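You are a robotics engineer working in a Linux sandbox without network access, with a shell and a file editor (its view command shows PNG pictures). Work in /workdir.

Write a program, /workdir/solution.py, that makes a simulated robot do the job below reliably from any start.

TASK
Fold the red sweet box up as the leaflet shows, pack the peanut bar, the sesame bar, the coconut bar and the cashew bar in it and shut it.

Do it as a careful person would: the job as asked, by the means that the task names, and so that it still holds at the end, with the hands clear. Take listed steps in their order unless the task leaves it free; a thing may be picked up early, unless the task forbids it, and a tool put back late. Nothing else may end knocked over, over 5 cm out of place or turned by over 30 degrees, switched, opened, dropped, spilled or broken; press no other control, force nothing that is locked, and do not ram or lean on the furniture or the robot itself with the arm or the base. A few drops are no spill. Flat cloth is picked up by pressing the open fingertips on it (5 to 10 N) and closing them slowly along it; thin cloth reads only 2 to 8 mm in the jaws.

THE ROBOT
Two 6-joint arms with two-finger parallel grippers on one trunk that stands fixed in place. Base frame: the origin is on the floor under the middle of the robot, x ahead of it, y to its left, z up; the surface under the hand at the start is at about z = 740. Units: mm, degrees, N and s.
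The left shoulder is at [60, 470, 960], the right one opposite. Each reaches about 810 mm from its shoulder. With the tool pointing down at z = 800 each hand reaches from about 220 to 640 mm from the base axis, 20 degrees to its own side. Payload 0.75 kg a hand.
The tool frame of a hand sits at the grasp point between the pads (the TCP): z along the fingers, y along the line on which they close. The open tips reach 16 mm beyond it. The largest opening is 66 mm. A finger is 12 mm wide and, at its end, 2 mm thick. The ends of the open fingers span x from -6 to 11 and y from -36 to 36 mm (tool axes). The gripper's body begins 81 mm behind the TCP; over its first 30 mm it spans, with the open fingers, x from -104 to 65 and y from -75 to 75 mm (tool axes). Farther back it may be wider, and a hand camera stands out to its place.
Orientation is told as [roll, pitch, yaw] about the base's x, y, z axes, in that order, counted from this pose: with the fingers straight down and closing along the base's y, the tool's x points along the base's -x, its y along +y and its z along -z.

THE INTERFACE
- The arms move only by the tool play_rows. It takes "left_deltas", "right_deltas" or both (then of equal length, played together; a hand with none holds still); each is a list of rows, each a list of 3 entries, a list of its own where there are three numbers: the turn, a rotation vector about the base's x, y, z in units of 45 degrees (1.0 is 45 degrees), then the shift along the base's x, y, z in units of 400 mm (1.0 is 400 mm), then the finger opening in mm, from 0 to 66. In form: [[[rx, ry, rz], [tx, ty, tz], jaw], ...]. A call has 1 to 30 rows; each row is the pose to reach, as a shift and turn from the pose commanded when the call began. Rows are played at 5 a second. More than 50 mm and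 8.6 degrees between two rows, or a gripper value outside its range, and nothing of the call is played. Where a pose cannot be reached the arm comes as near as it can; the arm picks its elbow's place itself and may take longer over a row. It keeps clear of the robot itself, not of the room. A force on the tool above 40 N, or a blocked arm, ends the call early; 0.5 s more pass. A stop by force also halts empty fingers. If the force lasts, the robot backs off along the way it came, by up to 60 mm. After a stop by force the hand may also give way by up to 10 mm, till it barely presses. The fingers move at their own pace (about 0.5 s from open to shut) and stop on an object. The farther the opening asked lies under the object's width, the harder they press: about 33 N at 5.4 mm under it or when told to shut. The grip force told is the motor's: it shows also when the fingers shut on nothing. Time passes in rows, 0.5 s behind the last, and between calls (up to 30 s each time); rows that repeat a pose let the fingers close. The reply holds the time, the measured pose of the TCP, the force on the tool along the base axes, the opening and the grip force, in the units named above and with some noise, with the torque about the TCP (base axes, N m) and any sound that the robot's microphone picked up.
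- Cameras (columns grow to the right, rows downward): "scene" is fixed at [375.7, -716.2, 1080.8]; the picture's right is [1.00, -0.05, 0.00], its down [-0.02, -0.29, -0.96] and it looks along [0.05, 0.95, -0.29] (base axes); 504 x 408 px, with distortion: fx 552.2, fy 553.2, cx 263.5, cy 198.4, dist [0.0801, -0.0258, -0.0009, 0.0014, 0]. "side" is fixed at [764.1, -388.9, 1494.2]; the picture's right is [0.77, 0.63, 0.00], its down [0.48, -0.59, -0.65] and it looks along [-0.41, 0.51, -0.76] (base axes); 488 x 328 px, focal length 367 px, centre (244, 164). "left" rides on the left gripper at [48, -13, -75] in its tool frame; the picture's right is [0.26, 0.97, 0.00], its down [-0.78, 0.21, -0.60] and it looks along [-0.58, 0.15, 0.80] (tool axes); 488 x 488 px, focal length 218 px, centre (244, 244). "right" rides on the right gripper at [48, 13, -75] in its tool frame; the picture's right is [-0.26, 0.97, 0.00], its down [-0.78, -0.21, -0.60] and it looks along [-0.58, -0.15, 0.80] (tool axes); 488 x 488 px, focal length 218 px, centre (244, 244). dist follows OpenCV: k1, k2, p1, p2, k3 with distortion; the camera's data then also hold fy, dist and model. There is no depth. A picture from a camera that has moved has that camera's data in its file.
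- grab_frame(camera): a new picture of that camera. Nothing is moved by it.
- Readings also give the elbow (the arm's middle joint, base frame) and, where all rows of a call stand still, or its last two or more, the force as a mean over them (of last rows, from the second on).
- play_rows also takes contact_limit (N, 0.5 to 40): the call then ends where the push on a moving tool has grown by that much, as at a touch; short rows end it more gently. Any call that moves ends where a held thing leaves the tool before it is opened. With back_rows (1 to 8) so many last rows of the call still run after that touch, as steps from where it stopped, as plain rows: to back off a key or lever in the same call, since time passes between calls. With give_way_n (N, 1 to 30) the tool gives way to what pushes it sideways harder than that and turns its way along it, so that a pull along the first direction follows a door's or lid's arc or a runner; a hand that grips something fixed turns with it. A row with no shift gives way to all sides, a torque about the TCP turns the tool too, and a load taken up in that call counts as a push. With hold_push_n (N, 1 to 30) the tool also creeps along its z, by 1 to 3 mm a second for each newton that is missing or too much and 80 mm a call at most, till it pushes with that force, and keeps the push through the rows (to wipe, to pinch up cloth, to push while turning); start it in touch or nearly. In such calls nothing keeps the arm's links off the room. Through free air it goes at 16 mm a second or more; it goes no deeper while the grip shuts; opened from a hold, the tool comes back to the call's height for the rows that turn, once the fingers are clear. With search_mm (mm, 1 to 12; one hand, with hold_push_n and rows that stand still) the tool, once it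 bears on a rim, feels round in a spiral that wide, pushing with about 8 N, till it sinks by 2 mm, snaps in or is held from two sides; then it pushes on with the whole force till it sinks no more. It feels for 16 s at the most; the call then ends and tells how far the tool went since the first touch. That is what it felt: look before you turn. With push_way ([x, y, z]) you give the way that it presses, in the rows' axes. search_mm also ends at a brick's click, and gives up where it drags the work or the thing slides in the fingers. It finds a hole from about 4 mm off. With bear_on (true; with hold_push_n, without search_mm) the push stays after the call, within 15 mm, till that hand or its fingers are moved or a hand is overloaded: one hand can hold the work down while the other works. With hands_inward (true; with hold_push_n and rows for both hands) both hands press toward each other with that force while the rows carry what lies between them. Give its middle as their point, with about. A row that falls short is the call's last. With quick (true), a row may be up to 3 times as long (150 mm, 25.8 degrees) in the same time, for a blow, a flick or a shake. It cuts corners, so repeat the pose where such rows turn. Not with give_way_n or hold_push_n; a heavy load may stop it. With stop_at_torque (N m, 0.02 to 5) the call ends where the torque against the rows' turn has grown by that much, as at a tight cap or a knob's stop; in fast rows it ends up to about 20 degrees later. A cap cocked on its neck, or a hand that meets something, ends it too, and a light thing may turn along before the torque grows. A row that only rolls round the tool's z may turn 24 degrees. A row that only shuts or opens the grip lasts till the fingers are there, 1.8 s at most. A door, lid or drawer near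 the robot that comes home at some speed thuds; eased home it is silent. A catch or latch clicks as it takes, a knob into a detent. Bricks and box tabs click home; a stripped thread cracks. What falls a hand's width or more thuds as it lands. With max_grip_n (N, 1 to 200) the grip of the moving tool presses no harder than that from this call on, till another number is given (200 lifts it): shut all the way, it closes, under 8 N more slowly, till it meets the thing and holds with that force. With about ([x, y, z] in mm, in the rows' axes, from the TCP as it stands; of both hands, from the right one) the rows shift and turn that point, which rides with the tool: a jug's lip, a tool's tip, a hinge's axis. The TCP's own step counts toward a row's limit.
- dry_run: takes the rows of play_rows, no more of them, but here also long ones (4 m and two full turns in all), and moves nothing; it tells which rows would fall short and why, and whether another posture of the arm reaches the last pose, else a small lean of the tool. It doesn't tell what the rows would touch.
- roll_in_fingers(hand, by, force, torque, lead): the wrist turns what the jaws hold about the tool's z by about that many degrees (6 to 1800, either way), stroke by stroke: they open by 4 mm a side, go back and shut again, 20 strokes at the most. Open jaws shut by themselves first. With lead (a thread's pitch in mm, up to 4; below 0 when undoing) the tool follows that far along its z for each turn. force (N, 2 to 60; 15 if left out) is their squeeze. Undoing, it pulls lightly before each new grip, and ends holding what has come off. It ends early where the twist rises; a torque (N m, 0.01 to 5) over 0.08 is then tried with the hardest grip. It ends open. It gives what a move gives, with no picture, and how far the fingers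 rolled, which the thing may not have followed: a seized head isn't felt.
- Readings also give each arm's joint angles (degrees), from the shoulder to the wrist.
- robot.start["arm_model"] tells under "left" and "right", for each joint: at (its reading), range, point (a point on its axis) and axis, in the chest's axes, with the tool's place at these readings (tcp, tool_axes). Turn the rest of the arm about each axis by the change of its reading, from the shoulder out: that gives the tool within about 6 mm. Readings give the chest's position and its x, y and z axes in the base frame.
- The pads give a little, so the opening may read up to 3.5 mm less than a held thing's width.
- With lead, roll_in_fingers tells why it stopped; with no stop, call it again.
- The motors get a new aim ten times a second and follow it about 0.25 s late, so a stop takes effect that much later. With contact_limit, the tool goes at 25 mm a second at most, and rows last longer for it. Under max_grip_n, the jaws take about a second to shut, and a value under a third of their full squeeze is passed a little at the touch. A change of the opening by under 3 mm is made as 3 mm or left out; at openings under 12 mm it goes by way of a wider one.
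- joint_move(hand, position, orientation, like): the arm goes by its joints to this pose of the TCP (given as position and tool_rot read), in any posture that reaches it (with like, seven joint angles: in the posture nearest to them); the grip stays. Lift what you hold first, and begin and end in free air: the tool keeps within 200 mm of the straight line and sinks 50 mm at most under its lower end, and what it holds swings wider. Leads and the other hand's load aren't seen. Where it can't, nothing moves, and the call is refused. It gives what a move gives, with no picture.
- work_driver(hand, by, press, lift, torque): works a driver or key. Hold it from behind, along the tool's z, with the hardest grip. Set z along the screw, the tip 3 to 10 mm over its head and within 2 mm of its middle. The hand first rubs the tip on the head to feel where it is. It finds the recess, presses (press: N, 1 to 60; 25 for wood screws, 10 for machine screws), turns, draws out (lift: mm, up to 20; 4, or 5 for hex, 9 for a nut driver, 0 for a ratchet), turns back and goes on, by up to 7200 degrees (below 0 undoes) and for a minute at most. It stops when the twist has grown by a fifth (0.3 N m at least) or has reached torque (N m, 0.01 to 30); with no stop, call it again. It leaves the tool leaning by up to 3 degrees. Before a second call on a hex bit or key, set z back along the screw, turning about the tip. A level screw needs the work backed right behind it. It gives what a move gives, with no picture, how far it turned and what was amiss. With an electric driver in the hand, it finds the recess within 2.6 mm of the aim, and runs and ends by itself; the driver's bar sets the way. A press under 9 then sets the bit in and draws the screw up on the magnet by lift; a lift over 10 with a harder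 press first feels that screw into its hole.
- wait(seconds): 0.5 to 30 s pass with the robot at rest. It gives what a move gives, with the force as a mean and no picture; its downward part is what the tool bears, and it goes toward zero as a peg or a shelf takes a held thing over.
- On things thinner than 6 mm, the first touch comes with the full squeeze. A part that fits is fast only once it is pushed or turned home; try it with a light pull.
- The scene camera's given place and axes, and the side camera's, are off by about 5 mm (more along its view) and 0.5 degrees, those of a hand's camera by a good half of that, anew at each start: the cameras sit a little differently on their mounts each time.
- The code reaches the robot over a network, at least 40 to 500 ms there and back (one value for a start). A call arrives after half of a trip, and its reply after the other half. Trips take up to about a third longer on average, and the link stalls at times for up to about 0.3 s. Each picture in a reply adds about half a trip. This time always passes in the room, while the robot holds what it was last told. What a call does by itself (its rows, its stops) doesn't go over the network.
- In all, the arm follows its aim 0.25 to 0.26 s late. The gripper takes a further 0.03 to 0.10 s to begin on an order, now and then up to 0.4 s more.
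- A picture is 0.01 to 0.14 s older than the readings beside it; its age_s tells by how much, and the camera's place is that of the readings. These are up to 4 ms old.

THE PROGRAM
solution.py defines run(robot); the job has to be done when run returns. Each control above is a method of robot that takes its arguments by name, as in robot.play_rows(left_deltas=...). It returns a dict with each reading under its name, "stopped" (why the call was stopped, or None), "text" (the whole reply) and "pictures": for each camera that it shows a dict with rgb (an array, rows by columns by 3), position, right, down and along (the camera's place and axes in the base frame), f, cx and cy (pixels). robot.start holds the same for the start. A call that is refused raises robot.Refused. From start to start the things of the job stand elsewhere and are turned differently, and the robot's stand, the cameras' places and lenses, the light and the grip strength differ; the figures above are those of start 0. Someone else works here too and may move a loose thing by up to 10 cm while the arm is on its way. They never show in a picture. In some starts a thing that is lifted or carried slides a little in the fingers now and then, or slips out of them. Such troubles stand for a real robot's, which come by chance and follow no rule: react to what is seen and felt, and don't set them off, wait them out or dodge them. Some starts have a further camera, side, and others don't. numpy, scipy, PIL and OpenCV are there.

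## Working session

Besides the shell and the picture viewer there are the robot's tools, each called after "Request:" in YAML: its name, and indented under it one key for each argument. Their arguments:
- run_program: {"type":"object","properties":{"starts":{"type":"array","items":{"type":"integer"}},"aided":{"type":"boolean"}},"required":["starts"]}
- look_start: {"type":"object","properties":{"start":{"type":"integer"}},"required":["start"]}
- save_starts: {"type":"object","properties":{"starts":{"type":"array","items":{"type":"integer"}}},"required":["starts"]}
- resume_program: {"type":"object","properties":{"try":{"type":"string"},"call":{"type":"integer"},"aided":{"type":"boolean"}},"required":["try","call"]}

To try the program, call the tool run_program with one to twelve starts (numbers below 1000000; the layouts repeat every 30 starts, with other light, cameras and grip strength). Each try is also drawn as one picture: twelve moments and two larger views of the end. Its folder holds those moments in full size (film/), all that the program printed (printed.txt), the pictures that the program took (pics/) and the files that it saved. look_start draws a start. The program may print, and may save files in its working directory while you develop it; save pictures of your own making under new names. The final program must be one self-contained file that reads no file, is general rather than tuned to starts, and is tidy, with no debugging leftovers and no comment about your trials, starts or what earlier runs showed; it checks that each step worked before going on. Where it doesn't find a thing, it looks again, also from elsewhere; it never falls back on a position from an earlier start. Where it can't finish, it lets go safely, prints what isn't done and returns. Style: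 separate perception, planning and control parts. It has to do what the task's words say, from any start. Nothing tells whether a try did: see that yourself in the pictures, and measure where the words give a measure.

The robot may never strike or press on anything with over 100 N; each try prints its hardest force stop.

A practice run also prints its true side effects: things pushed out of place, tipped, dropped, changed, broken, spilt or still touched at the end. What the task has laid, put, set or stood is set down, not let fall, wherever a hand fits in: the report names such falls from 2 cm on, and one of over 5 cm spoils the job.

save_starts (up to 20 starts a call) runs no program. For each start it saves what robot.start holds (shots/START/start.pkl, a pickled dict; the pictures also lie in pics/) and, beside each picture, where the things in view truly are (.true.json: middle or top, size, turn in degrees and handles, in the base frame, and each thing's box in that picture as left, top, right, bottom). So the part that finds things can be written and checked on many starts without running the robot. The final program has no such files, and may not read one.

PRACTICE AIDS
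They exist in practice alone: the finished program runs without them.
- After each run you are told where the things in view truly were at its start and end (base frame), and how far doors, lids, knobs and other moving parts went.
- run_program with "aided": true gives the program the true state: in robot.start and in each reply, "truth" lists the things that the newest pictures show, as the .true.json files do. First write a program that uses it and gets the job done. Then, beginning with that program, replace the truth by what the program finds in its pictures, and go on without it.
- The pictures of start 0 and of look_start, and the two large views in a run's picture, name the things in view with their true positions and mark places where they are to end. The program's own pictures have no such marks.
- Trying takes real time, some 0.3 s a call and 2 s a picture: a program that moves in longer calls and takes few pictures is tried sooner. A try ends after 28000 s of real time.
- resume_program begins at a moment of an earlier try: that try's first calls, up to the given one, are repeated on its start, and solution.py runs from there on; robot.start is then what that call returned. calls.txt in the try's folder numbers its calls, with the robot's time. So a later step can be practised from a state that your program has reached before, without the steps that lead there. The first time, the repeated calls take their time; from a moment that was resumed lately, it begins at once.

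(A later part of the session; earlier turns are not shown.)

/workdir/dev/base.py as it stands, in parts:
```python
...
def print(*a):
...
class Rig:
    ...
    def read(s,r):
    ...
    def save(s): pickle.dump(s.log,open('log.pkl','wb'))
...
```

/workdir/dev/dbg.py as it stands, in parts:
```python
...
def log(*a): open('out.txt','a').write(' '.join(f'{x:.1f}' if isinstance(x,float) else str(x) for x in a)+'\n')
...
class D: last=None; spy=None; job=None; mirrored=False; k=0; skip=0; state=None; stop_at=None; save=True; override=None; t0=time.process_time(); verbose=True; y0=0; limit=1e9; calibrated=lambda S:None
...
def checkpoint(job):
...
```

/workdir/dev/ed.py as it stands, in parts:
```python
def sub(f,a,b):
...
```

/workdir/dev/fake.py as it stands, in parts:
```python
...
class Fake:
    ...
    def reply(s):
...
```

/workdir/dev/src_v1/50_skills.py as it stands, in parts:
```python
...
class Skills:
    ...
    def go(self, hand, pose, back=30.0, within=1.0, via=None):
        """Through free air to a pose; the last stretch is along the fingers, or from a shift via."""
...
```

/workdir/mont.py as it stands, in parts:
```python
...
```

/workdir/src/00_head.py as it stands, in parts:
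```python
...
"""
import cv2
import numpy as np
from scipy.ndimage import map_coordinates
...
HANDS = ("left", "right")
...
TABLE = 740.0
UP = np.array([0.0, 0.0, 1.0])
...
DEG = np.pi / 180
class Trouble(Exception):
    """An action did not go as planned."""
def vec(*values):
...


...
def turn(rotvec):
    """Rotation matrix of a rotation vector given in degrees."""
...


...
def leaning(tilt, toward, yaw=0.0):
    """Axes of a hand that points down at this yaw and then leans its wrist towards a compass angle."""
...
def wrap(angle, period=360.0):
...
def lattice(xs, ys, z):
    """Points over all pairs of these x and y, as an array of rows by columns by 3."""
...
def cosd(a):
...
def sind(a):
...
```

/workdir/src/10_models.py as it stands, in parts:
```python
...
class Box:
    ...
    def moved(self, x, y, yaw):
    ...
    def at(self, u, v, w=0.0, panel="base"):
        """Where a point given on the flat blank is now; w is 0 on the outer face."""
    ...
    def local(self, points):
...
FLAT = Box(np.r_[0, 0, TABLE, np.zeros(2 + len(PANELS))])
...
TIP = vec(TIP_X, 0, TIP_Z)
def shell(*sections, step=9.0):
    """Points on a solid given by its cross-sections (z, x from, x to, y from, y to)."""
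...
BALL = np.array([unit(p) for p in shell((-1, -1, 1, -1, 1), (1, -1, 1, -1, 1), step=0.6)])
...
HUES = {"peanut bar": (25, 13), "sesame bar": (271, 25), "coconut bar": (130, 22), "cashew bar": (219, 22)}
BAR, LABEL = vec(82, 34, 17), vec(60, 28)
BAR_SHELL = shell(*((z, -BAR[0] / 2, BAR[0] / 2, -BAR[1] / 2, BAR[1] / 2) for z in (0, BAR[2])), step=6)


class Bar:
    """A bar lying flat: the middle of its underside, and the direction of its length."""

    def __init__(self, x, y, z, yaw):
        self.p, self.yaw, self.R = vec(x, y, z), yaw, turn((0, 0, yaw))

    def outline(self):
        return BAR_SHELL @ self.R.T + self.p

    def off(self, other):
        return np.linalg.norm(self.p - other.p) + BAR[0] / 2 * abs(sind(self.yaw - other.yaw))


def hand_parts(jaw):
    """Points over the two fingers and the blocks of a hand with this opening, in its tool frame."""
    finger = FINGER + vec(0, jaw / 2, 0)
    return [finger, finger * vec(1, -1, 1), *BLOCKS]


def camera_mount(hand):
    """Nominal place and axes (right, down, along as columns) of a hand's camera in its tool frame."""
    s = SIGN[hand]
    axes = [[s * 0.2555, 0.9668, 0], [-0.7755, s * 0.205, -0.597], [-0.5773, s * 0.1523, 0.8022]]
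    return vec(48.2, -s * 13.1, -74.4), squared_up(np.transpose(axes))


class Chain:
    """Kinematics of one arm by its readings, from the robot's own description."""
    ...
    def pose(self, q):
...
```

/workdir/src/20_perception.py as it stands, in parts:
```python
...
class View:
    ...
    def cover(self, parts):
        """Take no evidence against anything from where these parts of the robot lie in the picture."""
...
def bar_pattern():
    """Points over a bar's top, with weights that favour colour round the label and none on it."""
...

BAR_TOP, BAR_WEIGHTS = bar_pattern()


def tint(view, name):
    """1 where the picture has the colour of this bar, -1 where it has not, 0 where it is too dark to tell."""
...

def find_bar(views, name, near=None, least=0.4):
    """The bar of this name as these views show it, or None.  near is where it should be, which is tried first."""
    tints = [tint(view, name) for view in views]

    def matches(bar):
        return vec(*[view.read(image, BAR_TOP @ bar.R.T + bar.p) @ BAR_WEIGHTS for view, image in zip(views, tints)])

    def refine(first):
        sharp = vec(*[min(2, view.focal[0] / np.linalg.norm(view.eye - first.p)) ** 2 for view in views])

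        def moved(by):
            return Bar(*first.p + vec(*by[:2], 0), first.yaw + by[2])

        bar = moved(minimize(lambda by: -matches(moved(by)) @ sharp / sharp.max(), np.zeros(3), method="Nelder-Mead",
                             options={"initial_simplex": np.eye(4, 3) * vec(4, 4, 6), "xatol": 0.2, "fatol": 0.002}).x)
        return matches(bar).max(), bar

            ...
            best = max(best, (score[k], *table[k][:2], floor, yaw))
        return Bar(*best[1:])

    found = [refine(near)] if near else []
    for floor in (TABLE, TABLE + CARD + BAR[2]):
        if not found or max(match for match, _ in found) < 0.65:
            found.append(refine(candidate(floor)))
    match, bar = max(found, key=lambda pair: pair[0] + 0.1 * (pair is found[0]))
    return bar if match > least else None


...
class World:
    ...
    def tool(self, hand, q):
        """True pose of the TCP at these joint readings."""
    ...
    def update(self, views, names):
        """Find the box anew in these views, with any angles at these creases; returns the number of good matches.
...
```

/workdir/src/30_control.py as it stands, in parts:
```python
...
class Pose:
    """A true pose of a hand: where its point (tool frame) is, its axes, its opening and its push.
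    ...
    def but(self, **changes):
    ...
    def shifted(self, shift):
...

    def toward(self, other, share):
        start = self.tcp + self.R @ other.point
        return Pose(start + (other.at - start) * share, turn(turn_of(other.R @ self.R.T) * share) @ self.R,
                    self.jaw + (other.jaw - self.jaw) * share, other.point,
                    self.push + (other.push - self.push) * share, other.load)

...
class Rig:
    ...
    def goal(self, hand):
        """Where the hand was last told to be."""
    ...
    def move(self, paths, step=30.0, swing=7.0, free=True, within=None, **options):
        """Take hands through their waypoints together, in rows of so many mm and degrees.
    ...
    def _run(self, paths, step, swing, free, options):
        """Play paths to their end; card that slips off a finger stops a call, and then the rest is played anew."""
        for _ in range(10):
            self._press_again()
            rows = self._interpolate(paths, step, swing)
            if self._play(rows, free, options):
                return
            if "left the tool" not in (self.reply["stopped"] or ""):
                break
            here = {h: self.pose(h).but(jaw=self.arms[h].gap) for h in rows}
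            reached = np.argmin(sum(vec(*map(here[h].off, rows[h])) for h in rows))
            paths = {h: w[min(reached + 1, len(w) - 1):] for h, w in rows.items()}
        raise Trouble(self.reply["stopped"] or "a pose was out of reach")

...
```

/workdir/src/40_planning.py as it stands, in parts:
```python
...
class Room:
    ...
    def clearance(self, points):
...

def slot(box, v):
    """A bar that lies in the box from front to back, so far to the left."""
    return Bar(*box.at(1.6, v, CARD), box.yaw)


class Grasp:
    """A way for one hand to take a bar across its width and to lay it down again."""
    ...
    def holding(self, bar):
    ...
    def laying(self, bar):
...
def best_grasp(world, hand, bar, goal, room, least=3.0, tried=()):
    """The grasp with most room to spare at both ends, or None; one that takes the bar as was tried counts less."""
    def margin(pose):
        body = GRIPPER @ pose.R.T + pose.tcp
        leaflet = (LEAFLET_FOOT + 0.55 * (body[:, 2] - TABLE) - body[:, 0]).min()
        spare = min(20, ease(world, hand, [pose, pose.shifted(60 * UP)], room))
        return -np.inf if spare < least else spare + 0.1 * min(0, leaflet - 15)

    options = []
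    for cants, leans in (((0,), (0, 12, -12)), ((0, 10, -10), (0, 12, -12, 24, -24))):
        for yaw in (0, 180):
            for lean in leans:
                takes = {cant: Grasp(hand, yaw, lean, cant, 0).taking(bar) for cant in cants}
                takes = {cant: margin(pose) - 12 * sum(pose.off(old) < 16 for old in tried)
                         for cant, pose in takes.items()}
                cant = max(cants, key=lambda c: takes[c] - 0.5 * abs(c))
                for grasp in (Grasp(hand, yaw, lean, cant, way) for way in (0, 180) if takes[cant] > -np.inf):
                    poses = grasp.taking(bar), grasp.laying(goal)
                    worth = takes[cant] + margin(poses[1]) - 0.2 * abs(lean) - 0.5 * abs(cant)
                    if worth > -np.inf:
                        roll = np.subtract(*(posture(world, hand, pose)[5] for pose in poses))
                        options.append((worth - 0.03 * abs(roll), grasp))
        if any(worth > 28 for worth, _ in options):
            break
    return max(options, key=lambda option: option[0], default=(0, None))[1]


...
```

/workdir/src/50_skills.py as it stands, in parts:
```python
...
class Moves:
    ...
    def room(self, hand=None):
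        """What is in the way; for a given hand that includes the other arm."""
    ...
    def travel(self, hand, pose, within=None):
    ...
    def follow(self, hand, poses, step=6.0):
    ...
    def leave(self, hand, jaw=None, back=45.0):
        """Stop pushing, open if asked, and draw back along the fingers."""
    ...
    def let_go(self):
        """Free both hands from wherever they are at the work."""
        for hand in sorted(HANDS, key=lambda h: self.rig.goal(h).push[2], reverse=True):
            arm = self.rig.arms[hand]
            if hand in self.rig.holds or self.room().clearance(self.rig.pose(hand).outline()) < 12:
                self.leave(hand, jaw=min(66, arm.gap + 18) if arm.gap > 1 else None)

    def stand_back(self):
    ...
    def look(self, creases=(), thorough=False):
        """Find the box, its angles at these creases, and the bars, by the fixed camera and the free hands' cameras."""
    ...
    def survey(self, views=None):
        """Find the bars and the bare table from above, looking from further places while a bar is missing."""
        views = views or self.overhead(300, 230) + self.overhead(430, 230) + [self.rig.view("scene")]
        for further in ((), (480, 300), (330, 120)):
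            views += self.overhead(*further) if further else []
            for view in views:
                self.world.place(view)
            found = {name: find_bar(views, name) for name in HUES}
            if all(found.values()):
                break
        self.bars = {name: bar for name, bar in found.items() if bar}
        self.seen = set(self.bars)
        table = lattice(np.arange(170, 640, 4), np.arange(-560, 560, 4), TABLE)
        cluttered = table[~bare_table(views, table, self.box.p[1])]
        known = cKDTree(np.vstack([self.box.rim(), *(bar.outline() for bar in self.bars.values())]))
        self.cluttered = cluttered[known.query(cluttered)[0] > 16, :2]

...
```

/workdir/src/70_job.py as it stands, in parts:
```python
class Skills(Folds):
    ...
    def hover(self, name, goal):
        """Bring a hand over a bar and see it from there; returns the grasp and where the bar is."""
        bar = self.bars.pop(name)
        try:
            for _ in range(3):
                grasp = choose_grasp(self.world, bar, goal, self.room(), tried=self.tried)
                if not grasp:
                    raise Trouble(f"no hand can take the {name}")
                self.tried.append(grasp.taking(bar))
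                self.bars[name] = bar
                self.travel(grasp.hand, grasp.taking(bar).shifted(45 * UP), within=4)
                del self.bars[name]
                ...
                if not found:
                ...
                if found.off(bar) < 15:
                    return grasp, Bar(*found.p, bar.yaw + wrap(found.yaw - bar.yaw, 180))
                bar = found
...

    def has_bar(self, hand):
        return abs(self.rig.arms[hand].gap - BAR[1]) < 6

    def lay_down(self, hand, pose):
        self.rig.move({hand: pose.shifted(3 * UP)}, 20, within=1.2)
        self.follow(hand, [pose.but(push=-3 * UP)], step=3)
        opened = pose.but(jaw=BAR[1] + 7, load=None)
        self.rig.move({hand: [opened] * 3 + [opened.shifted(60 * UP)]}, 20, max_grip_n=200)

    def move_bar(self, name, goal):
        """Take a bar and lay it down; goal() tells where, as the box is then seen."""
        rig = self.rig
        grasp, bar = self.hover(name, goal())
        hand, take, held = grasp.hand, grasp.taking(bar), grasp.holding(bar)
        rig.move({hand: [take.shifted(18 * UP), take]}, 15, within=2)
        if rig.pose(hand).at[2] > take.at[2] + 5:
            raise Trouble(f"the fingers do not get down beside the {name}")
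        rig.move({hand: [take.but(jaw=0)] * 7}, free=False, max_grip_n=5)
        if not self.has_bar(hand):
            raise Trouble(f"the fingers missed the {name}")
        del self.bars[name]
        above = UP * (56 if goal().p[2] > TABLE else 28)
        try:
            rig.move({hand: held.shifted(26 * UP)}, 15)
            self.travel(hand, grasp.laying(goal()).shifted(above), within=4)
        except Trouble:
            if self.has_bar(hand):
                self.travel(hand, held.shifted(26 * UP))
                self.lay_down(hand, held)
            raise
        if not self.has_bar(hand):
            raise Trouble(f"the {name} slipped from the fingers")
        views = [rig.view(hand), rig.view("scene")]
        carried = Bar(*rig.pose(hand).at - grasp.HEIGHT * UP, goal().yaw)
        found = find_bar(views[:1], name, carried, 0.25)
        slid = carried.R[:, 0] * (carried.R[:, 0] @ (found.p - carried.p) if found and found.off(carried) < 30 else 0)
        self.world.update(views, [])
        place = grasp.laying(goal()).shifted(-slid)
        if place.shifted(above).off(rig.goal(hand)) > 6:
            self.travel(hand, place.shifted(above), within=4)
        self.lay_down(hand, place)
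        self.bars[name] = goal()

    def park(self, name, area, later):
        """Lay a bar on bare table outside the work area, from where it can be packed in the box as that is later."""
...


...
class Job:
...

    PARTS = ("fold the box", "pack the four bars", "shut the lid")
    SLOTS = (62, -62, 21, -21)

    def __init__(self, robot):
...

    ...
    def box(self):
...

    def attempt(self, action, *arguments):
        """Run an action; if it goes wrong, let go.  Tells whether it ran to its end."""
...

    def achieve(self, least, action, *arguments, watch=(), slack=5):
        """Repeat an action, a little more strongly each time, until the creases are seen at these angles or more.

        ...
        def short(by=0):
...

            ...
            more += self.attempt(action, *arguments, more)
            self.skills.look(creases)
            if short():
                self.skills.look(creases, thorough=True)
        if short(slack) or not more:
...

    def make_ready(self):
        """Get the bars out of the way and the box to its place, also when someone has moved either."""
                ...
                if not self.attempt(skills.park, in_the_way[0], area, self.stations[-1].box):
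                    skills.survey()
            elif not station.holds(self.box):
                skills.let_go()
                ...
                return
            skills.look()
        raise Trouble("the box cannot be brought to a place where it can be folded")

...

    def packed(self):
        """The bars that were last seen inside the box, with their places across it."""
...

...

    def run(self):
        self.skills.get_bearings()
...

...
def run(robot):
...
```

```bash
cd /workdir && cat dev/fake.py; cat runs/058_start35/printed.txt | head; du -sh runs shots tmp; df -h /workdir | tail -1
```

```text
"""python3 dev/fake.py starts [render] [v] [stop=k]: the whole program on a kinematic stand-in"""
exec(open('/workdir/dev/util.py').read())
import builtins
exec(compile(open('/workdir/dev/dbg.py').read(),'dbg','exec')); exec(open('/workdir/dev/render.py').read())
def log(*a): builtins.print(*[f'{x:.1f}' if isinstance(x,float) else x for x in a],flush=True)
CK=None; D.save=False; D.verbose=False; RENDER='render' in sys.argv
for a in sys.argv:
    if a.startswith('stop='): D.stop_at=int(a[5:])
Arm.give=lambda *a:2*np.eye(3); Arm.WEIGHT=0; Arm.FRICTION=np.zeros(6); Arm.STIFFNESS=np.ones(6)*1e9; Arm.learn=lambda *a:None
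def mirror_box(b):
    s=b.state.copy(); s[[1,3,5]]*=-1
    return Box(s).folded({swap(n):b[n] for n in list(PANELS)[1:]})
def mirror_bar(b): return Bar(*FLIP*b.p,-b.yaw)
class Fake:
    class Refused(Exception): pass
    def __init__(s,n):
        d,s.ch,_,T=start_views(n); s.d=d; s.rows=0; s.t=0; s.pics=0; rng=np.random.default_rng(n); b=T['red sweet box']
        s.W=World(s.ch)
        if RENDER: s.W.x[:42]=rng.normal(size=42)*np.sqrt(np.diag(s.W.cov))[:42]*float(os.environ.get("ERR",1))
        s.box=FLAT.moved(b['centre'][0]-3,b['centre'][1],wrap(b['yaw']+90)); s.bars={k:Bar(*T[k]['centre'][:2],TABLE,T[k]['yaw']) for k in HUES}
        s.y0=s.box.p[1]; s.q={h:c.at.copy() for h,c in s.ch.items()}; s.cmd={h:c.pose(c.at) for h,c in s.ch.items()}; s.gap={h:66. for h in HANDS}; s.held={}
        s.start={**d,**s.reply()}
        s.start['pictures']={c:s.picture(c) for c in ('scene',*HANDS)} if RENDER else d['pictures']
    def reply(s):
        r=dict(stopped=None,text='time_s',time_s=s.t,pictures={})
        for h in HANDS:
            p,R=s.ch[h].pose(s.q[h]); r.update({h+'_position':list(p),h+'_tool_rot':list(Rotation.from_matrix(R@DOWNWARD.T).as_euler('xyz',degrees=True)),h+'_force':[0,0,0],h+'_torque':[0,0,0],h+'_joint angles':list(np.insert(s.q[h],2,0)),h+'_finger_gap':s.gap[h],h+'_gripper_force':0})
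        r['truth']=[dict(name=n,now=s.box[n]) for n in list(PANELS)[1:]]+[dict(name='red sweet box',centre=s.box.p,yaw=s.box.yaw-90)]+[dict(name=n,centre=b.p,yaw=b.yaw) for n,b in s.bars.items()]
        return r
    def picture(s,c):
        s.pics+=1; told=hand_pic(c,*s.ch[c].pose(s.q[c])) if c in HANDS else s.d['pictures'][c]
        if not RENDER: return dict(told,rgb=np.zeros((16,16,3),np.uint8))
        v=View(c,told); v.q=s.q.get(c); s.W.place(v)
        parts=[p for h in HANDS for p in s.W.parts(h,s.q[h],s.gap[h])[:2 if h==c else None]]
        return dict(told,rgb=render(dict(told,position=v.eye,right=v.R[:,0],down=v.R[:,1],along=v.R[:,2]),s.box,s.bars,parts)['rgb'])
    def grab_frame(s,camera): s.t+=.4; return dict(s.reply(),pictures={camera:s.picture(camera)})
    def wait(s,seconds): s.t+=seconds; return s.reply()
    def play_rows(s,max_grip_n=None,**a):
        n={len(v) for v in a.values()}; assert len(n)==1 and 0<max(n)<=30,n; s.rows+=max(n); s.t+=max(n)/5+.9; json.dumps(a)
        for h in HANDS:
            p0,R0=pp,Rp=s.cmd[h]
            for r,t,j in a.get(h+'_deltas',[]):
                p,R=p0+400*vec(*t),turn(45*vec(*r))@R0; s.q[h],miss=s.ch[h].solve(p,R,s.q[h]); assert 0<=j<=66,j; assert miss<4,miss
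                assert np.linalg.norm(p-pp)<49.5 and np.linalg.norm(turn_of(R@Rp.T))<8.55
                pp,Rp=s.cmd[h]=p,R; P,A=s.W.tool(h,s.q[h])
                if h not in s.held and j<BAR[1]<s.gap[h]:
                    for k,b in s.bars.items():
                        if np.linalg.norm(P+A@TIP-b.p-7*UP)<14: s.held[h]=k,(b.p-P)@A,A.T@b.R
                if h in s.held:
                    k,o,M=s.held[h]; M=A@M; b=s.bars[k]=Bar(*P+A@o,np.arctan2(M[1,0],M[0,0])/DEG); s.high=max(getattr(s,'high',0),b.p[2]-TABLE)
                    if j>BAR[1]+3: del s.held[h]; log('   laid',k,b.p,round(b.yaw),'in box',s.box.local(b.p),'HIGH',round(s.high)); s.high=0; b.p[2]=TABLE+CARD*(abs(s.box.local(b.p)[:2])<(60,100)).all()
                s.gap[h]=33 if h in s.held else j
        return s.reply()
def mine(): return mirror_box(F.box) if D.mirrored else F.box
def set_mine(b): F.box=mirror_box(b) if D.mirrored else b
def my_bars(): return {n:mirror_bar(b) if D.mirrored else Bar(*b.p,b.yaw) for n,b in F.bars.items()}
@around(Moves,'suppose')
def _(go,S,angles): go(); set_mine(mine().folded({n:a+(np.random.normal()*1.5 if RENDER and a<80 else 0) for n,a in angles.items()}))
@around(World,'assume')
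def _(go,W,box,names=(),shift=5):
    go()
    if traceback.extract_stack(limit=4)[-3].name in('drag','carry'): set_mine(mine().moved(*box.state[[0,1,5]]))
@around(Rig,'_play')
def _(go,rig,rows,free,options): check_rows(rig,rows,free); return go()
def calibrated(S):
    out=[]
    for h in HANDS:
        H=OTHER[h] if D.mirrored else h; f=FLIP if D.mirrored else 1
        for P in (Pose(S.box.at(0,0,0),leaning(40,SIGN[h]*90)),Pose(S.box.at(0,SIGN[h]*100,20),leaning(0,0,90))):
            q=posture(S.world,h,P)
            if q is not None: p,R=F.W.tool(H,q); out.append(np.round(mine().local(f*(p+R@TIP))-S.box.local(P.at),1))
    log('  tip errors',*out)
D.calibrated=calibrated
if not RENDER:
    def oracle(W,*a,**k): W.x[W.PART['box']]=mine().state; D.matches=99; return 99
    World.update=World.absorb=oracle
    def displaced(*a): return None
    def search_place(b,v): return b
    World.align=lambda *a:None
    def find_blank(views): return [mine() if D.job else F.box]
    def find_bar(views,name,near=None,least=0): return my_bars()[name]
    def bare_table(views,P,middle):
        END={0:275,1:275,3:275,4:325,5:325,6:227,7:275,8:275,9:227,10:380,11:275,12:325,13:325,14:375,15:325,16:275,17:430,18:275,19:227,20:380,21:275,22:430,23:325,24:227,25:325,26:325,27:325,28:227,29:325,2:380}
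        NEAR={17:258,5:231,6:225,7:220,11:222,12:225,13:225}; y=P[...,1]*(-1 if D.mirrored else 1)
        b=mine(); ok=(y>-END[n%30])&(y<750-END[n%30])&(P[...,0]>NEAR.get(n%30,208))&(P[...,0]<600)
        return ok&(cKDTree(np.vstack([b.rim(),patch(-140,240,-85,85)@b.R.T+b.p]+[x.outline() for x in my_bars().values()])).query(P)[0]>9)
    if 'v' not in sys.argv: compare=lambda *a:None
for n in map(int,sys.argv[1].split(',')):
    log('######## start',n); D.k=0; D.job=None; D.mirrored=False; D.t0=time.process_time(); F=Fake(n); run(F); log('rows',F.rows,'pictures',F.pics)
893M	runs
145M	shots
2.6M	tmp
/dev/vda        252G  2.4G   79G   3% /
```

```bash
cd /workdir && cat dev/util.py | head -40; cat > dev/cl.py <<'E'
"""python3 dev/cl.py run from to : the readings after each call"""
exec(open('/workdir/dev/util.py').read())
np.set_printoptions(precision=0,suppress=True,linewidth=220)
def unplain(o):
    if isinstance(o,tuple) and len(o)==3 and isinstance(o[0],str) and o[0]=='@':
        C=globals()[o[1]]; x=C.__new__(C); x.__dict__.update(unplain(o[2])); return x
    if isinstance(o,dict): return {k:unplain(v) for k,v in o.items()}
    if isinstance(o,list): return [unplain(v) for v in o]
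    return o
d=glob.glob(f'/workdir/runs/{sys.argv[1]}*')[0]; f=open(d+'/calls.pkl','rb'); lo,hi=map(int,sys.argv[2:4]); ABS='abs' in sys.argv
cks=sorted(int(os.path.basename(c)[:-3]) for c in glob.glob(d+'/*.ck'))
while True:
    try: r=pickle.load(f)
    except EOFError: break
    if lo<=r['n']<=hi:
        W=unplain(pickle.load(open(f"{d}/{max([c for c in cks if c<=r['n']] or cks[:1])}.ck",'rb')))['rig']['world']; B=FLAT if ABS else W.box; s=''
        for h,a in r['arms'].items():
            p,R=W.tool(h,a['q']); pr,_=W.chains[h].pose(a['q']); s+=f" {h[0]}{'*' if h in r['hands'] else ' '}{B.local(p+R@TIP)} tilt{np.arccos(-R[2,2])/DEG:.0f} cmd{(a['command'][0]-pr)@B.R} f{a['force']@B.R} g{a['gap']:.0f}"
        print(r['n'],s,(r['stopped'] or '')[:60])
E
for a in "056_start41 28 31" "056_start43 651 654" "056_start44 541 544" "056_start58 71 76" "058_start35 540 543"; do echo $a; python3 dev/cl.py $a abs | sed -E 's/ cmd\[[^]]*\] f\[[^]]*\]//g; s/\. / /g; s/\.\]/]/g; s/  +/ /g'; done
```

```text
import sys,pickle,glob,json,time,os
sys.path.insert(0,'/workdir')
from mont import mont
for _f in sorted(glob.glob('/workdir/src/[0-8]*.py')): exec(compile(open(_f).read(),_f,'exec'))
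np.set_printoptions(precision=2,suppress=True,linewidth=220)
K6=[0,1,3,4,5,6]
def draw(box,v,scale=1,gamma=0.8):
    im=cv2.resize((255*(v.rgb/255.)**gamma).astype(np.uint8),None,fx=scale,fy=scale).copy(); k=RIM[:,0].astype(int)
    n=box.axes[k][:,:,2]; P=np.einsum('nij,nj->ni',box.axes[k][:,:,:2],RIM[:,1:3])+box.origins[k]; P=P+n*CARD*(((v.eye-P)*n).sum(1)>0)[:,None]
    vis=(box.first_hit(v.eye,P-v.eye)[1]>1-2/np.linalg.norm(P-v.eye,axis=1))&((P-v.eye)@v.R[:,2]>20)
    for p in (v.project(P[vis])+.5)*scale-.5: cv2.circle(im,(int(round(p[0])),int(round(p[1]))),max(0,int(scale)-1),(0,255,255),-1)
    return im
def start_views(s):
    d=pickle.load(open(f'/workdir/shots/{s}/start.pkl','rb'))
    ch={h:Chain(d['arm_model'][h],d['chest position'],d['chest axes']) for h in HANDS}
    vs=[View(n,p) for n,p in d['pictures'].items()]
    for v in vs:
        if v.name in HANDS:
            o,a=camera_mount(v.name); R=v.told_R@a.T; v.q=ch[v.name].solve(v.told_eye-R@o,R,ch[v.name].at)[0]; v.gap=66
    T={}
    for f in glob.glob(f'/workdir/shots/{s}/pics/*.true.json'):
        for t in json.load(open(f))['things']: T[t['name']]=t
    return d,ch,vs,T
def load_views(d):
    out=[]
    with open(d+'/views.pkl','rb') as f:
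        while True:
            try: out.append(pickle.load(f))
            except EOFError: return out
def revive(r):
    ch={}
    for h,c in r['chains'].items(): ch[h]=Chain.__new__(Chain); ch[h].__dict__.update(c)
    W=World(ch); W.x=r['x'].copy(); W.cov=r['cov'].copy(); v=View(r['name'],r['pic']); v.q=r['q']; v.gap=r['gap']; W.place(v)
    for h,(q,g) in r['qs'].items(): v.cover(W.parts(h,q,g)[:2 if h==v.name else None])
    return W,v
def last_run(): return sorted(glob.glob('/workdir/runs/*'))[-1]
def load_states(d):
    out=[]
    with open(d+'/states.pkl','rb') as f:
        while True:
056_start41 28 31
28 l*[249 174 8] tilt24 g52 r [ 339 -207 61] tilt46 g66 
29 l*[249 174 8] tilt24 g34 r [ 339 -207 62] tilt46 g66 
30 l*[247 175 31] tilt24 g15 r [ 340 -207 62] tilt46 g66 stopped in row 5 (right hand): the held thing left the tool;
31 l*[247 175 31] tilt24 g0 r [ 340 -207 62] tilt46 g66 
056_start43 651 654
651 l [331 199 182] tilt30 g66 r*[ 458 -298 8] tilt0 g34 
652 l [331 199 182] tilt30 g66 r*[ 458 -298 34] tilt0 g34 
653 l [330 199 182] tilt30 g66 r*[ 459 -279 229] tilt0 g18 stopped in row 7 (left hand): the held thing left the tool; 
654 l [330 199 182] tilt30 g66 r*[278 -12 69] tilt1 g0 
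056_start44 541 544
541 l*[354 281 8] tilt12 g52 r [ 330 -277 185] tilt30 g66 
542 l*[356 280 9] tilt12 g34 r [ 330 -277 185] tilt30 g66 
543 l*[355 280 32] tilt12 g18 r [ 330 -277 185] tilt30 g66 stopped in row 5 (left hand): the held thing left the tool; 
544 l*[351 282 31] tilt12 g0 r [ 330 -277 185] tilt30 g66 
056_start58 71 76
73 l*[505 153 11] tilt0 g35 r [ 331 -330 154] tilt30 g66 
74 l*[503 154 3] tilt0 g34 r [ 331 -330 154] tilt30 g66 stopped in row 1 (right hand): the held thing left the tool;
75 l*[502 155 3] tilt0 g34 r [ 331 -330 154] tilt30 g66 
76 l*[503 155 64] tilt0 g41 r [ 331 -330 154] tilt30 g66 
058_start35 540 543
540 l [331 199 187] tilt30 g66 r*[ 288 -289 6] tilt12 g34 
541 l [331 199 187] tilt30 g66 r*[ 289 -288 35] tilt12 g34 
542 l [331 199 187] tilt30 g66 r*[ 343 -221 175] tilt11 g0 stopped in row 8 (left hand): the held thing left the tool; 
543 l [331 199 187] tilt30 g66 r*[398 3 66] tilt12 g0 
```

```bash
cd /workdir && grep -o "^[0-9]* look\|pean![^ ]*" runs/058_start35/out.txt | tail -8 | xargs; for r in 056_start43 056_start44 056_start41; do echo $r; grep -A3 "slipped" runs/$r/out.txt | grep -o "^[0-9]* look\|[a-z]*![0-9]*mm[^ ]*\|survey.*" | xargs; done; python3 - <<'E'
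from PIL import Image
im=Image.open('/workdir/runs/058_start35/film.png'); 
a=im.crop((356,400,604,600)).crop((20,20,140,130)).resize((720,660),Image.LANCZOS); b=im.crop((676,400,924,600)).crop((20,20,140,130)).resize((720,660),Image.LANCZOS)
o=Image.new('RGB',(1440,660)); o.paste(a,(0,0)); o.paste(b,(720,0)); o.save('/workdir/tmp/a.png')
E
```

```text
498 look 512 look 535 look 548 look 578 look pean!72mm,-9deg,tilt180 601 look pean!72mm,-26deg,tilt180
056_start43
660 look survey {pean: (406, -2, 740, 98), sesa: (444, -229, 740, 13), coco: (402, 279, 740, 0), cash: (505, 207, 740, 150)}
056_start44
551 look survey {pean: (354, 283, 740, 1), sesa: (510, 205, 740, 43), coco: (398, -334, 740, 164), cash: (274, -256, 740, 119)}
056_start41
survey {pean: (223, -425, 740, 169), sesa: (321, -359, 740, 95), coco: (251, 177, 740, 143), cash: (494, 179, 740, 18)} 48 look cash!6mm,-0deg,tilt0
```

View /workdir/tmp/a.png

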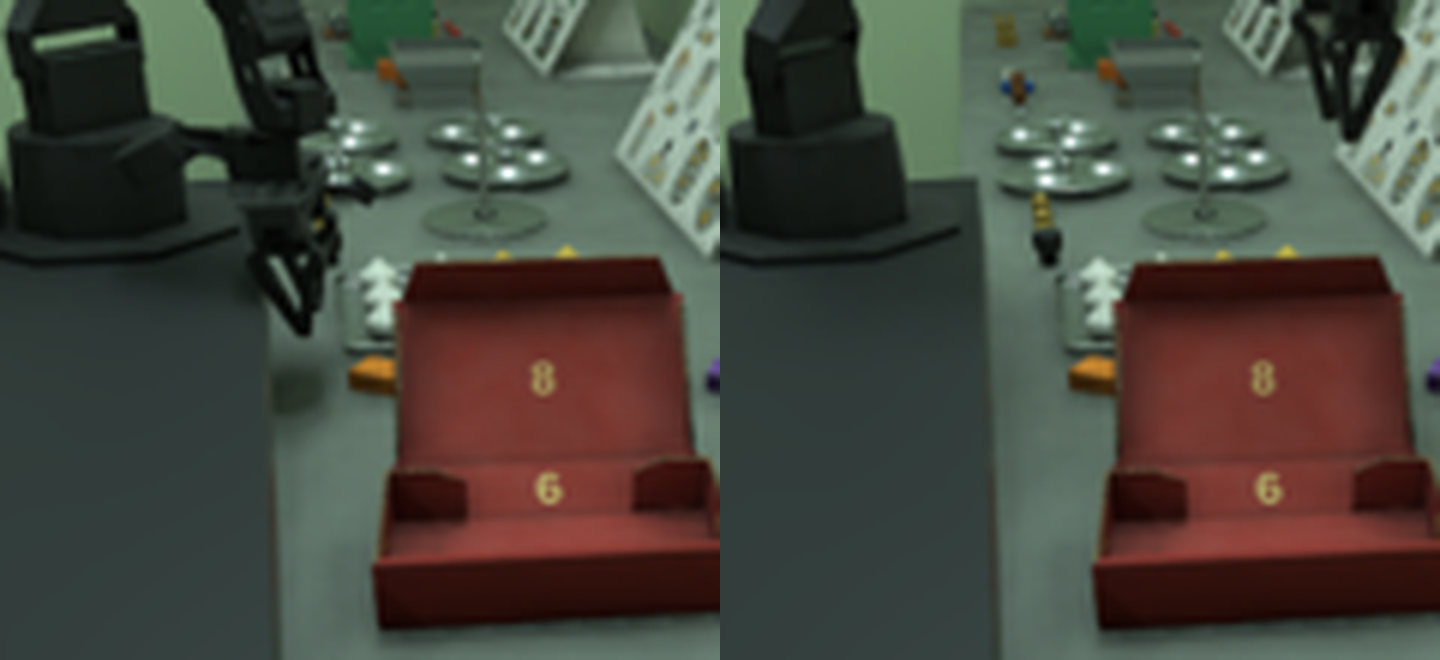

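```bash
cd /workdir && cp -r src dev/src_v6 && cat dev/ed.py && python3 - <<'E'
import sys; sys.path.insert(0,'dev')
from ed import sub
sub('src/10_models.py','''BAR_SHELL = shell(*((z, -BAR[0] / 2, BAR[0] / 2, -BAR[1] / 2, BAR[1] / 2) for z in (0, BAR[2])), step=6)


class Bar:
    """A bar lying flat: the middle of its underside, and the direction of its length."""

    def __init__(self, x, y, z, yaw):
        self.p, self.yaw, self.R = vec(x, y, z), yaw, turn((0, 0, yaw))

    def outline(self):
        return BAR_SHELL @ self.R.T + self.p

    def off(self, other):
        return np.linalg.norm(self.p - other.p) + BAR[0] / 2 * abs(sind(self.yaw - other.yaw))
''','''BAR_SHELL = shell(*((z, -BAR[0] / 2, BAR[0] / 2, -BAR[1] / 2, BAR[1] / 2) for z in (0, BAR[2])), step=6)
BAR_MIDDLE = BAR[2] / 2 * UP


class Bar:
    """A bar: the middle of its underside if it lay flat, and the direction of its length.

    One that has fallen may also be pitched, and rolled about its length.
    """

    def __init__(self, x, y, z, yaw, pitch=0.0, roll=0.0, fallen=False):
        self.p, self.yaw, self.pitch, self.roll, self.fallen = vec(x, y, z), yaw, pitch, roll, fallen
        self.R = turn((0, 0, yaw)) @ turn((0, pitch, 0))
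        self.axes = self.R @ turn((roll, 0, 0))

    def outline(self, points=BAR_SHELL):
        return (points - BAR_MIDDLE) @ self.axes.T + self.p + BAR_MIDDLE

    def distance(self, points):
        """Roughly how near the nearest of these points comes; below 0 if it is inside."""
        return (np.abs((points - self.p - BAR_MIDDLE) @ self.axes) - BAR / 2).max(1).min()

    def off(self, other):
        return np.linalg.norm(self.p - other.p) + BAR[0] / 2 * abs(sind(self.yaw - other.yaw))

    def facing(self, yaw):
        """The same bar, told from the end that is nearer to this direction."""
        way = 1 if cosd(self.yaw - yaw) >= 0 else -1
        return Bar(*self.p, yaw + wrap(self.yaw - yaw, 180), way * self.pitch, way * self.roll, self.fallen)
''')
sub('src/20_perception.py','''BAR_TOP, BAR_WEIGHTS = bar_pattern()
''','''def bar_skin(step=3.5):
    """Points over all faces of a bar, their normals, and weights that favour colour everywhere but on the label."""
    ticks = [(np.arange(n) + 0.5 - n / 2) * size / n for size, n in zip(BAR, np.round(BAR / step))]
    faces = [(np.stack(np.meshgrid(*([n * size / 2] if n else along for n, size, along in zip(normal, BAR, ticks))), -1)
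              .reshape(-1, 3), normal) for normal in np.vstack([np.eye(3), -np.eye(3)])]
    points = np.vstack([face for face, _ in faces])
    normals = np.vstack([np.tile(normal, (len(face), 1)) for face, normal in faces])
    label = (normals[:, 2] > 0) & (np.abs(points[:, :2]) < LABEL / 2).all(1)
    return points + BAR_MIDDLE, normals, np.where(label, -0.5, 1.0)


BAR_TOP, BAR_WEIGHTS = bar_pattern()
SKIN, SKIN_NORMALS, SKIN_WEIGHTS = bar_skin()
''')
sub('src/20_perception.py','''def find_bar(views, name, near=None, least=0.4):
    """The bar of this name as these views show it, or None.  near is where it should be, which is tried first."""
    tints = [tint(view, name) for view in views]
''','''def climb(worth, start, steps):
    """Numbers near start at which worth is greatest, searched for in about these steps."""
    simplex = np.vstack([np.zeros(len(steps)), np.diag(steps)]) + start
    return minimize(lambda x: -worth(x), start, method="Nelder-Mead",
                    options={"initial_simplex": simplex, "xatol": 0.2, "fatol": 0.002}).x


def find_fallen_bar(views, name, near):
    """The bar of this name in whatever way it has come to lie within some 200 mm of near, or None."""
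    tints = [tint(view, name) for view in views]

    def resting(x, y, height, yaw, pitch, roll):
        """A bar whose lowest corner is so high over the table."""
        low = Bar(x, y, 0, yaw, pitch, roll).outline()[:, 2].min()
        return Bar(x, y, TABLE + abs(height) - low, yaw, pitch, roll, fallen=True)

    def matches(bar):
        """For each view: how well the bar's faces agree with it, and how many pixels they cover."""
        points, normals, rows = bar.outline(SKIN), SKIN_NORMALS @ bar.axes.T, []
        for view, image in zip(views, tints):
            sight = view.eye - points
            area = np.maximum(0, (sight * normals).sum(1)) / np.linalg.norm(sight, axis=1) ** 3 * view.focal[0] ** 2
            covered = area @ np.abs(SKIN_WEIGHTS) + 1e-9
            rows.append((view.read(image, points) * area @ SKIN_WEIGHTS / covered, covered))
        return np.transpose(rows)

    def worth(numbers):
        match, covered = matches(resting(*numbers))
        return (match * covered * shown).sum() - 0.3 * abs(numbers[2])

    table = lattice(*(middle + np.arange(-200, 201, 4) for middle in near.p[:2]), TABLE + BAR[2])
    votes = np.float32(sum(np.maximum(view.read(image, table), 0) for view, image in zip(views, tints)))
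    x, y, _ = spot = table[np.unravel_index(cv2.GaussianBlur(votes, (0, 0), 6).argmax(), votes.shape)]
    around = spot + 45 * BALL * vec(1, 1, 0)
    shown = vec(*[(view.read(image, np.vstack([around * k + spot * (1 - k) for k in (0.3, 0.6, 1)])) > 0).mean() > 0.03
                  for view, image in zip(views, tints)])
    shown = shown / np.maximum(1, [view.focal[0] / np.linalg.norm(view.eye - spot) / 1.5 for view in views]) ** 2
    starts = [max(((x, y, 0, yaw, 0, roll) for yaw in range(0, 180, 15)), key=worth) for roll in (0, 90, 180, 270)]
    fits = [climb(worth, start, (8, 8, 6, 10, 15, 15)) for start in starts]
    bar = resting(*climb(worth, max(fits, key=worth), (4, 4, 4, 5, 8, 8)))
    return bar.facing(near.yaw) if matches(bar)[0].max() > 0.45 else None


def find_bar(views, name, near=None, least=0.4):
    """The bar of this name as these views show it, or None.  near is where it should be, which is tried first."""
    if near and near.fallen:
        return find_fallen_bar(views, name, near)
    tints = [tint(view, name) for view in views]
''')
sub('src/20_perception.py','''        bar = moved(minimize(lambda by: -matches(moved(by)) @ sharp / sharp.max(), np.zeros(3), method="Nelder-Mead",
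                             options={"initial_simplex": np.eye(4, 3) * vec(4, 4, 6), "xatol": 0.2, "fatol": 0.002}).x)
''','''        bar = moved(climb(lambda by: matches(moved(by)) @ sharp / sharp.max(), np.zeros(3), (4, 4, 6)))
''')
sub('src/20_perception.py','''    return bar if match > least else None
''','''    return bar.facing((near or bar).yaw) if match > least else None
''')
E
grep -n "OPENING\|HEIGHT\|\.seen\|\.tried" src/*.py dev/dbg.py dev/fake.py | cut -c1-150
```

```text
def sub(f,a,b):
    f='/workdir/'+f; s=open(f).read(); assert s.count(a)==1,(f,a,s.count(a)); open(f,'w').write(s.replace(a,b))
src/40_planning.py:184:    OPENING, HEIGHT = 52.0, 7.0
src/40_planning.py:191:        lift = self.HEIGHT + self.OPENING / 4 * abs(sind(self.cant))
src/40_planning.py:192:        return Pose(bar.p + lift * UP, bar.R @ turn((self.cant, 0, 0)) @ self.axes, self.OPENING)
src/40_planning.py:201:        pose = Pose(bar.p + self.HEIGHT * UP, R)
src/50_skills.py:8:        self.bars, self.seen, self.cluttered, self.tried = {}, set(), None, []
src/50_skills.py:134:        self.seen = {name for name, bar in found.items() if bar and bar.off(self.bars[name]) < 170}
src/50_skills.py:135:        self.bars.update({name: found[name] for name in self.seen})
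src/50_skills.py:154:        self.seen = set(self.bars)
src/70_job.py:9:                grasp = choose_grasp(self.world, bar, goal, self.room(), tried=self.tried)
src/70_job.py:12:                self.tried.append(grasp.taking(bar))
src/70_job.py:59:        carried = Bar(*rig.pose(hand).at - grasp.HEIGHT * UP, goal().yaw)
src/70_job.py:179:        spots = {name: self.box.local(self.skills.bars[name].p) for name in self.skills.seen}
dev/dbg.py:48:    s+=''.join(f' {n[:4]}?' for n in HUES if n not in S.seen)
dev/dbg.py:158:            if p.jaw!=Grasp.OPENING and p.load is None and abs(p.jaw-BAR[1]-7)>.1 and not any(f.name=='move_bar' for f in traceback.ext
```

```bash
cd /workdir && python3 - <<'E'
import sys; sys.path.insert(0,'dev')
from ed import sub
sub('src/10_models.py','''    def distance(self, points):
        """Roughly how near the nearest of these points comes; below 0 if it is inside."""
        return (np.abs((points - self.p - BAR_MIDDLE) @ self.axes) - BAR / 2).max(1).min()

''','')
sub('src/40_planning.py','''    OPENING, HEIGHT = 52.0, 7.0

    def __init__(self, hand, yaw, lean, cant, end_for_end):
        self.hand, self.axes, self.cant = hand, leaning(lean, 0, yaw), cant
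        self.end_for_end = turn((0, 0, end_for_end))

    def taking(self, bar):
        lift = self.HEIGHT + self.OPENING / 4 * abs(sind(self.cant))
        return Pose(bar.p + lift * UP, bar.R @ turn((self.cant, 0, 0)) @ self.axes, self.OPENING)
''','''    HEIGHT = 7.0

    def __init__(self, hand, opening, yaw=0, lean=0, cant=0, end_for_end=0):
        self.hand, self.opening, self.axes, self.cant = hand, opening, leaning(lean, 0, yaw), cant
        self.end_for_end = turn((0, 0, end_for_end))

    def taking(self, bar):
        lift = self.HEIGHT + self.opening / 4 * abs(sind(self.cant))
        return Pose(bar.p + lift * UP, bar.R @ turn((self.cant, 0, 0)) @ self.axes, self.opening)
''')
sub('src/40_planning.py','''    options = []
    for cants, leans in''','''    options = []
    opening = next((wide for wide in (52, 46) if room.clearance(Grasp(hand, wide).taking(bar).fingertips()) > 1), 41)
    for cants, leans in''')
sub('src/40_planning.py','Grasp(hand, yaw, lean, cant, 0).taking(bar)','Grasp(hand, opening, yaw, lean, cant).taking(bar)')
sub('src/40_planning.py','''                for grasp in (Grasp(hand, yaw, lean, cant, way) for way in (0, 180) if takes[cant] > -np.inf):
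''','''                for way in (0, 180) if takes[cant] > -np.inf else ():
                    grasp = Grasp(hand, opening, yaw, lean, cant, way)
''')
sub('src/30_control.py','''    def toward(self, other, share):''','''    def fingertips(self):
        points = np.vstack(hand_parts(self.jaw)[:2])
        return points[points[:, 2] > -20] @ self.R.T + self.tcp

    def toward(self, other, share):''')
sub('src/30_control.py','''            if "left the tool" not in (self.reply["stopped"] or ""):
                break''','''            carrying = free and any(w[-1].load is not None for w in rows.values())
            if carrying or "left the tool" not in (self.reply["stopped"] or ""):
                break''')
s=open('src/70_job.py').read()
a=s.index('    def has_bar('); b=s.index('    def park(')
s=s[:a]+'''    def lay_down(self, hand, pose):
        width = self.rig.arms[hand].gap
        self.rig.move({hand: pose.shifted(3 * UP)}, 20, within=1.2)
        self.follow(hand, [pose.but(push=-3 * UP)], step=3)
        opened = pose.but(jaw=width + 7, load=None)
        self.rig.move({hand: [opened] * 3 + [opened.shifted(60 * UP)]}, 20, max_grip_n=200)

    def bring(self, name, grasp, goal, rise):
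        """Carry the bar in a hand over its goal, see how it sits in the fingers, and lay it down."""
        rig, hand = self.rig, grasp.hand
        above = UP * (47 if goal().p[2] > TABLE else 28)
        self.travel(hand, grasp.laying(goal()).shifted(above + rise), within=4)
        views = [rig.view(hand), rig.view("scene")]
        carried = Bar(*rig.pose(hand).at - grasp.HEIGHT * UP, goal().yaw)
        found = find_bar(views[:1], name, carried, 0.25)
        slid = carried.R[:, 0] * (carried.R[:, 0] @ (found.p - carried.p) if found and found.off(carried) < 30 else 0)
        self.world.update(views, [])
        place = grasp.laying(goal()).shifted(rise - slid)
        if place.shifted(above).off(rig.goal(hand)) > 6:
            self.travel(hand, place.shifted(above), within=4)
        self.lay_down(hand, place)

    def move_bar(self, name, goal):
        """Take a bar and lay it down; goal() tells where, as the box is then seen."""
        rig = self.rig
        grasp, bar = self.hover(name, goal())
        hand, take, held = grasp.hand, grasp.taking(bar), grasp.holding(bar)
        rig.move({hand: [take.shifted(18 * UP), take]}, 15, within=2)
        if rig.pose(hand).at[2] > take.at[2] + 5:
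            raise Trouble(f"the fingers do not get down beside the {name}")
        rig.move({hand: [take.but(jaw=0)] * 7}, free=False, max_grip_n=5)
        width = rig.arms[hand].gap
        if np.abs(width - BAR[1:]).min() > 6:
            raise Trouble(f"the fingers missed the {name}")
        del self.bars[name]
        try:
            rig.move({hand: held.shifted(26 * UP)}, 15)
            self.bring(name, grasp, goal, max(0, BAR[1] - 2 - width) / 2 * UP)
            bar = Bar(*goal().p, goal().yaw, fallen=bar.fallen)
        except Trouble as trouble:
            if abs(rig.arms[hand].gap - width) > 5:
                bar = Bar(*rig.pose(hand).at[:2], TABLE, bar.yaw, fallen=True)
                raise Trouble(f"the {name} slipped from the fingers") from trouble
            self.travel(hand, held.shifted(26 * UP))
            self.lay_down(hand, held)
            raise
        finally:
            self.bars[name] = bar

'''+s[b:]
s=s.replace('''                    return grasp, Bar(*found.p, bar.yaw + wrap(found.yaw - bar.yaw, 180))''','''                    return grasp, found''')
a=s.index('    def packed('); b=s.index('    def run(')
s=s[:a]+'''    def inside(self):
        """The bars that are seen inside the box, with their places across it."""
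        spots = {name: self.box.local(self.skills.bars[name].p) for name in self.skills.seen}
        return {name: v for name, (u, v, w) in spots.items() if abs(u) < 45 and abs(v) < 88 and w < 25}

    def pack(self):
        """Lay the bars in one by one; one that falls, even into the box, is taken up and laid anew."""
        skills, packed = self.skills, {}
        for name in HUES:
            pass

'''+s[b:]
open('src/70_job.py','w').write(s)
E
```

```text
(no output)
```

```bash
cd /workdir && python3 - <<'E'
import sys; sys.path.insert(0,'dev')
from ed import sub
sub('src/70_job.py','''        skills, packed = self.skills, {}
        for name in HUES:
            pass
''','''        skills, packed, failures = self.skills, {}, dict.fromkeys(HUES, 0)
        while len(packed) < len(HUES):
            name = next(name for name in HUES if name not in packed)
            if name not in skills.bars:
                self.insist(skills.survey)
            if name not in skills.bars or failures[name] > 7:
                raise Trouble(f"the {name} " + ("cannot be laid in the box" if failures[name] else "is not to be seen"))
            self.make_ready()
            v = free_slot(packed.values())
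            moved = self.attempt(skills.move_bar, name, lambda: slot(self.box, v))
            self.insist(skills.look, ("back", "lid"))
            if not moved or name not in skills.seen:
                self.insist(skills.survey)
            inside = self.inside()
            if moved or (name in inside and failures[name] > 2):
                packed[name] = v
            packed = {n: inside.get(n, v) for n, v in packed.items() if n in inside or n not in skills.seen}
            failures.update({n: failures[n] + 1 for n in [name] if n not in packed})
''')
sub('src/70_job.py','''    SLOTS = (62, -62, 21, -21)
''','')
sub('src/70_job.py','''    def achieve(self,''','''    def insist(self, action, *arguments):
        """Run an action that has to succeed, three times at the most."""
        if not (self.attempt(action, *arguments) or self.attempt(action, *arguments)):
            action(*arguments)

    def achieve(self,''')
sub('src/70_job.py','''            self.skills.look(creases)
            if short():
                self.skills.look(creases, thorough=True)''','''            self.insist(self.skills.look, creases)
            if short():
                self.insist(self.skills.look, creases, True)''')
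sub('src/70_job.py','''                    skills.survey()
            elif''','''                    self.insist(skills.survey)
            elif''')
sub('src/70_job.py','''                return
            skills.look()''','''                return
            self.insist(skills.look)''')
sub('src/40_planning.py','''def slot(box, v):''','''def free_slot(taken):
    """How far to the left the next bar goes: the outer places first, and clear of the places that are taken."""
    usual = (62, -62, 21, -21)[len(taken)]
    return max(range(-64, 65), key=lambda v: min([41] + [abs(v - other) for other in taken]) - 0.02 * abs(v - usual))


def slot(box, v):''')
sub('src/50_skills.py','''            found = {name: find_bar(views, name) for name in HUES}
            if all(found.values()):
                break
        self.bars = {name: bar for name, bar in found.items() if bar}
        self.seen = set(self.bars)
''','''            found = {name: bar for name in HUES if (bar := find_bar(views, name, self.bars.get(name)))}
            if len(found) == len(HUES):
                break
        self.bars, self.seen = {name: bar for name, bar in self.bars.items() if bar.fallen} | found, set(found)
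''')
sub('src/50_skills.py','''        """Free both hands from wherever they are at the work."""
        for hand in sorted(HANDS, key=lambda h: self.rig.goal(h).push[2], reverse=True):
            arm = self.rig.arms[hand]
            if hand in self.rig.holds or self.room().clearance(self.rig.pose(hand).outline()) < 12:
                self.leave(hand, jaw=min(66, arm.gap + 18) if arm.gap > 1 else None)
''','''        """Free both hands from wherever they are at the work; one that cannot draw back far stays near."""
        for hand in sorted(HANDS, key=lambda h: self.rig.goal(h).push[2], reverse=True):
            arm = self.rig.arms[hand]
            if hand in self.rig.holds or self.room().clearance(self.rig.pose(hand).outline()) < 12:
                jaw = min(66, arm.gap + 18) if arm.gap > 1 else None
                for back in (45, 20, 0):
                    with suppress(Trouble):
                        self.leave(hand, jaw, back)
                        break
''')
sub('src/00_head.py','import cv2\n','from contextlib import suppress\n\nimport cv2\n')
sub('dev/dbg.py','p.jaw!=Grasp.OPENING','p.jaw!=52')
sub('dev/dbg.py','''    checkpoint(job); log(D.spy.n,'>>\'''','''    if action.__name__ in('look','survey'): return go()
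    checkpoint(job); log(D.spy.n,'>>\'''')
E
python3 --version; grep -n "def _(go,S,creases" dev/dbg.py; grep -n "def survey" -A 16 src/50_skills.py
```

```text
Python 3.13.15
105:def _(go,S,creases=(),thorough=False):
147:    def survey(self, views=None):
148-        """Find the bars and the bare table from above, looking from further places while a bar is missing."""
149-        views = views or self.overhead(300, 230) + self.overhead(430, 230) + [self.rig.view("scene")]
150-        for further in ((), (480, 300), (330, 120)):
151-            views += self.overhead(*further) if further else []
152-            for view in views:
153-                self.world.place(view)
154-            found = {name: bar for name in HUES if (bar := find_bar(views, name, self.bars.get(name)))}
155-            if len(found) == len(HUES):
156-                break
157-        self.bars, self.seen = {name: bar for name, bar in self.bars.items() if bar.fallen} | found, set(found)
158-        table = lattice(np.arange(170, 640, 4), np.arange(-560, 560, 4), TABLE)
159-        cluttered = table[~bare_table(views, table, self.box.p[1])]
160-        known = cKDTree(np.vstack([self.box.rim(), *(bar.outline() for bar in self.bars.values())]))
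161-        self.cluttered = cluttered[known.query(cluttered)[0] > 16, :2]
162-
163-    def from_the_sides(self, shift, roll, pitch, yaw):
```

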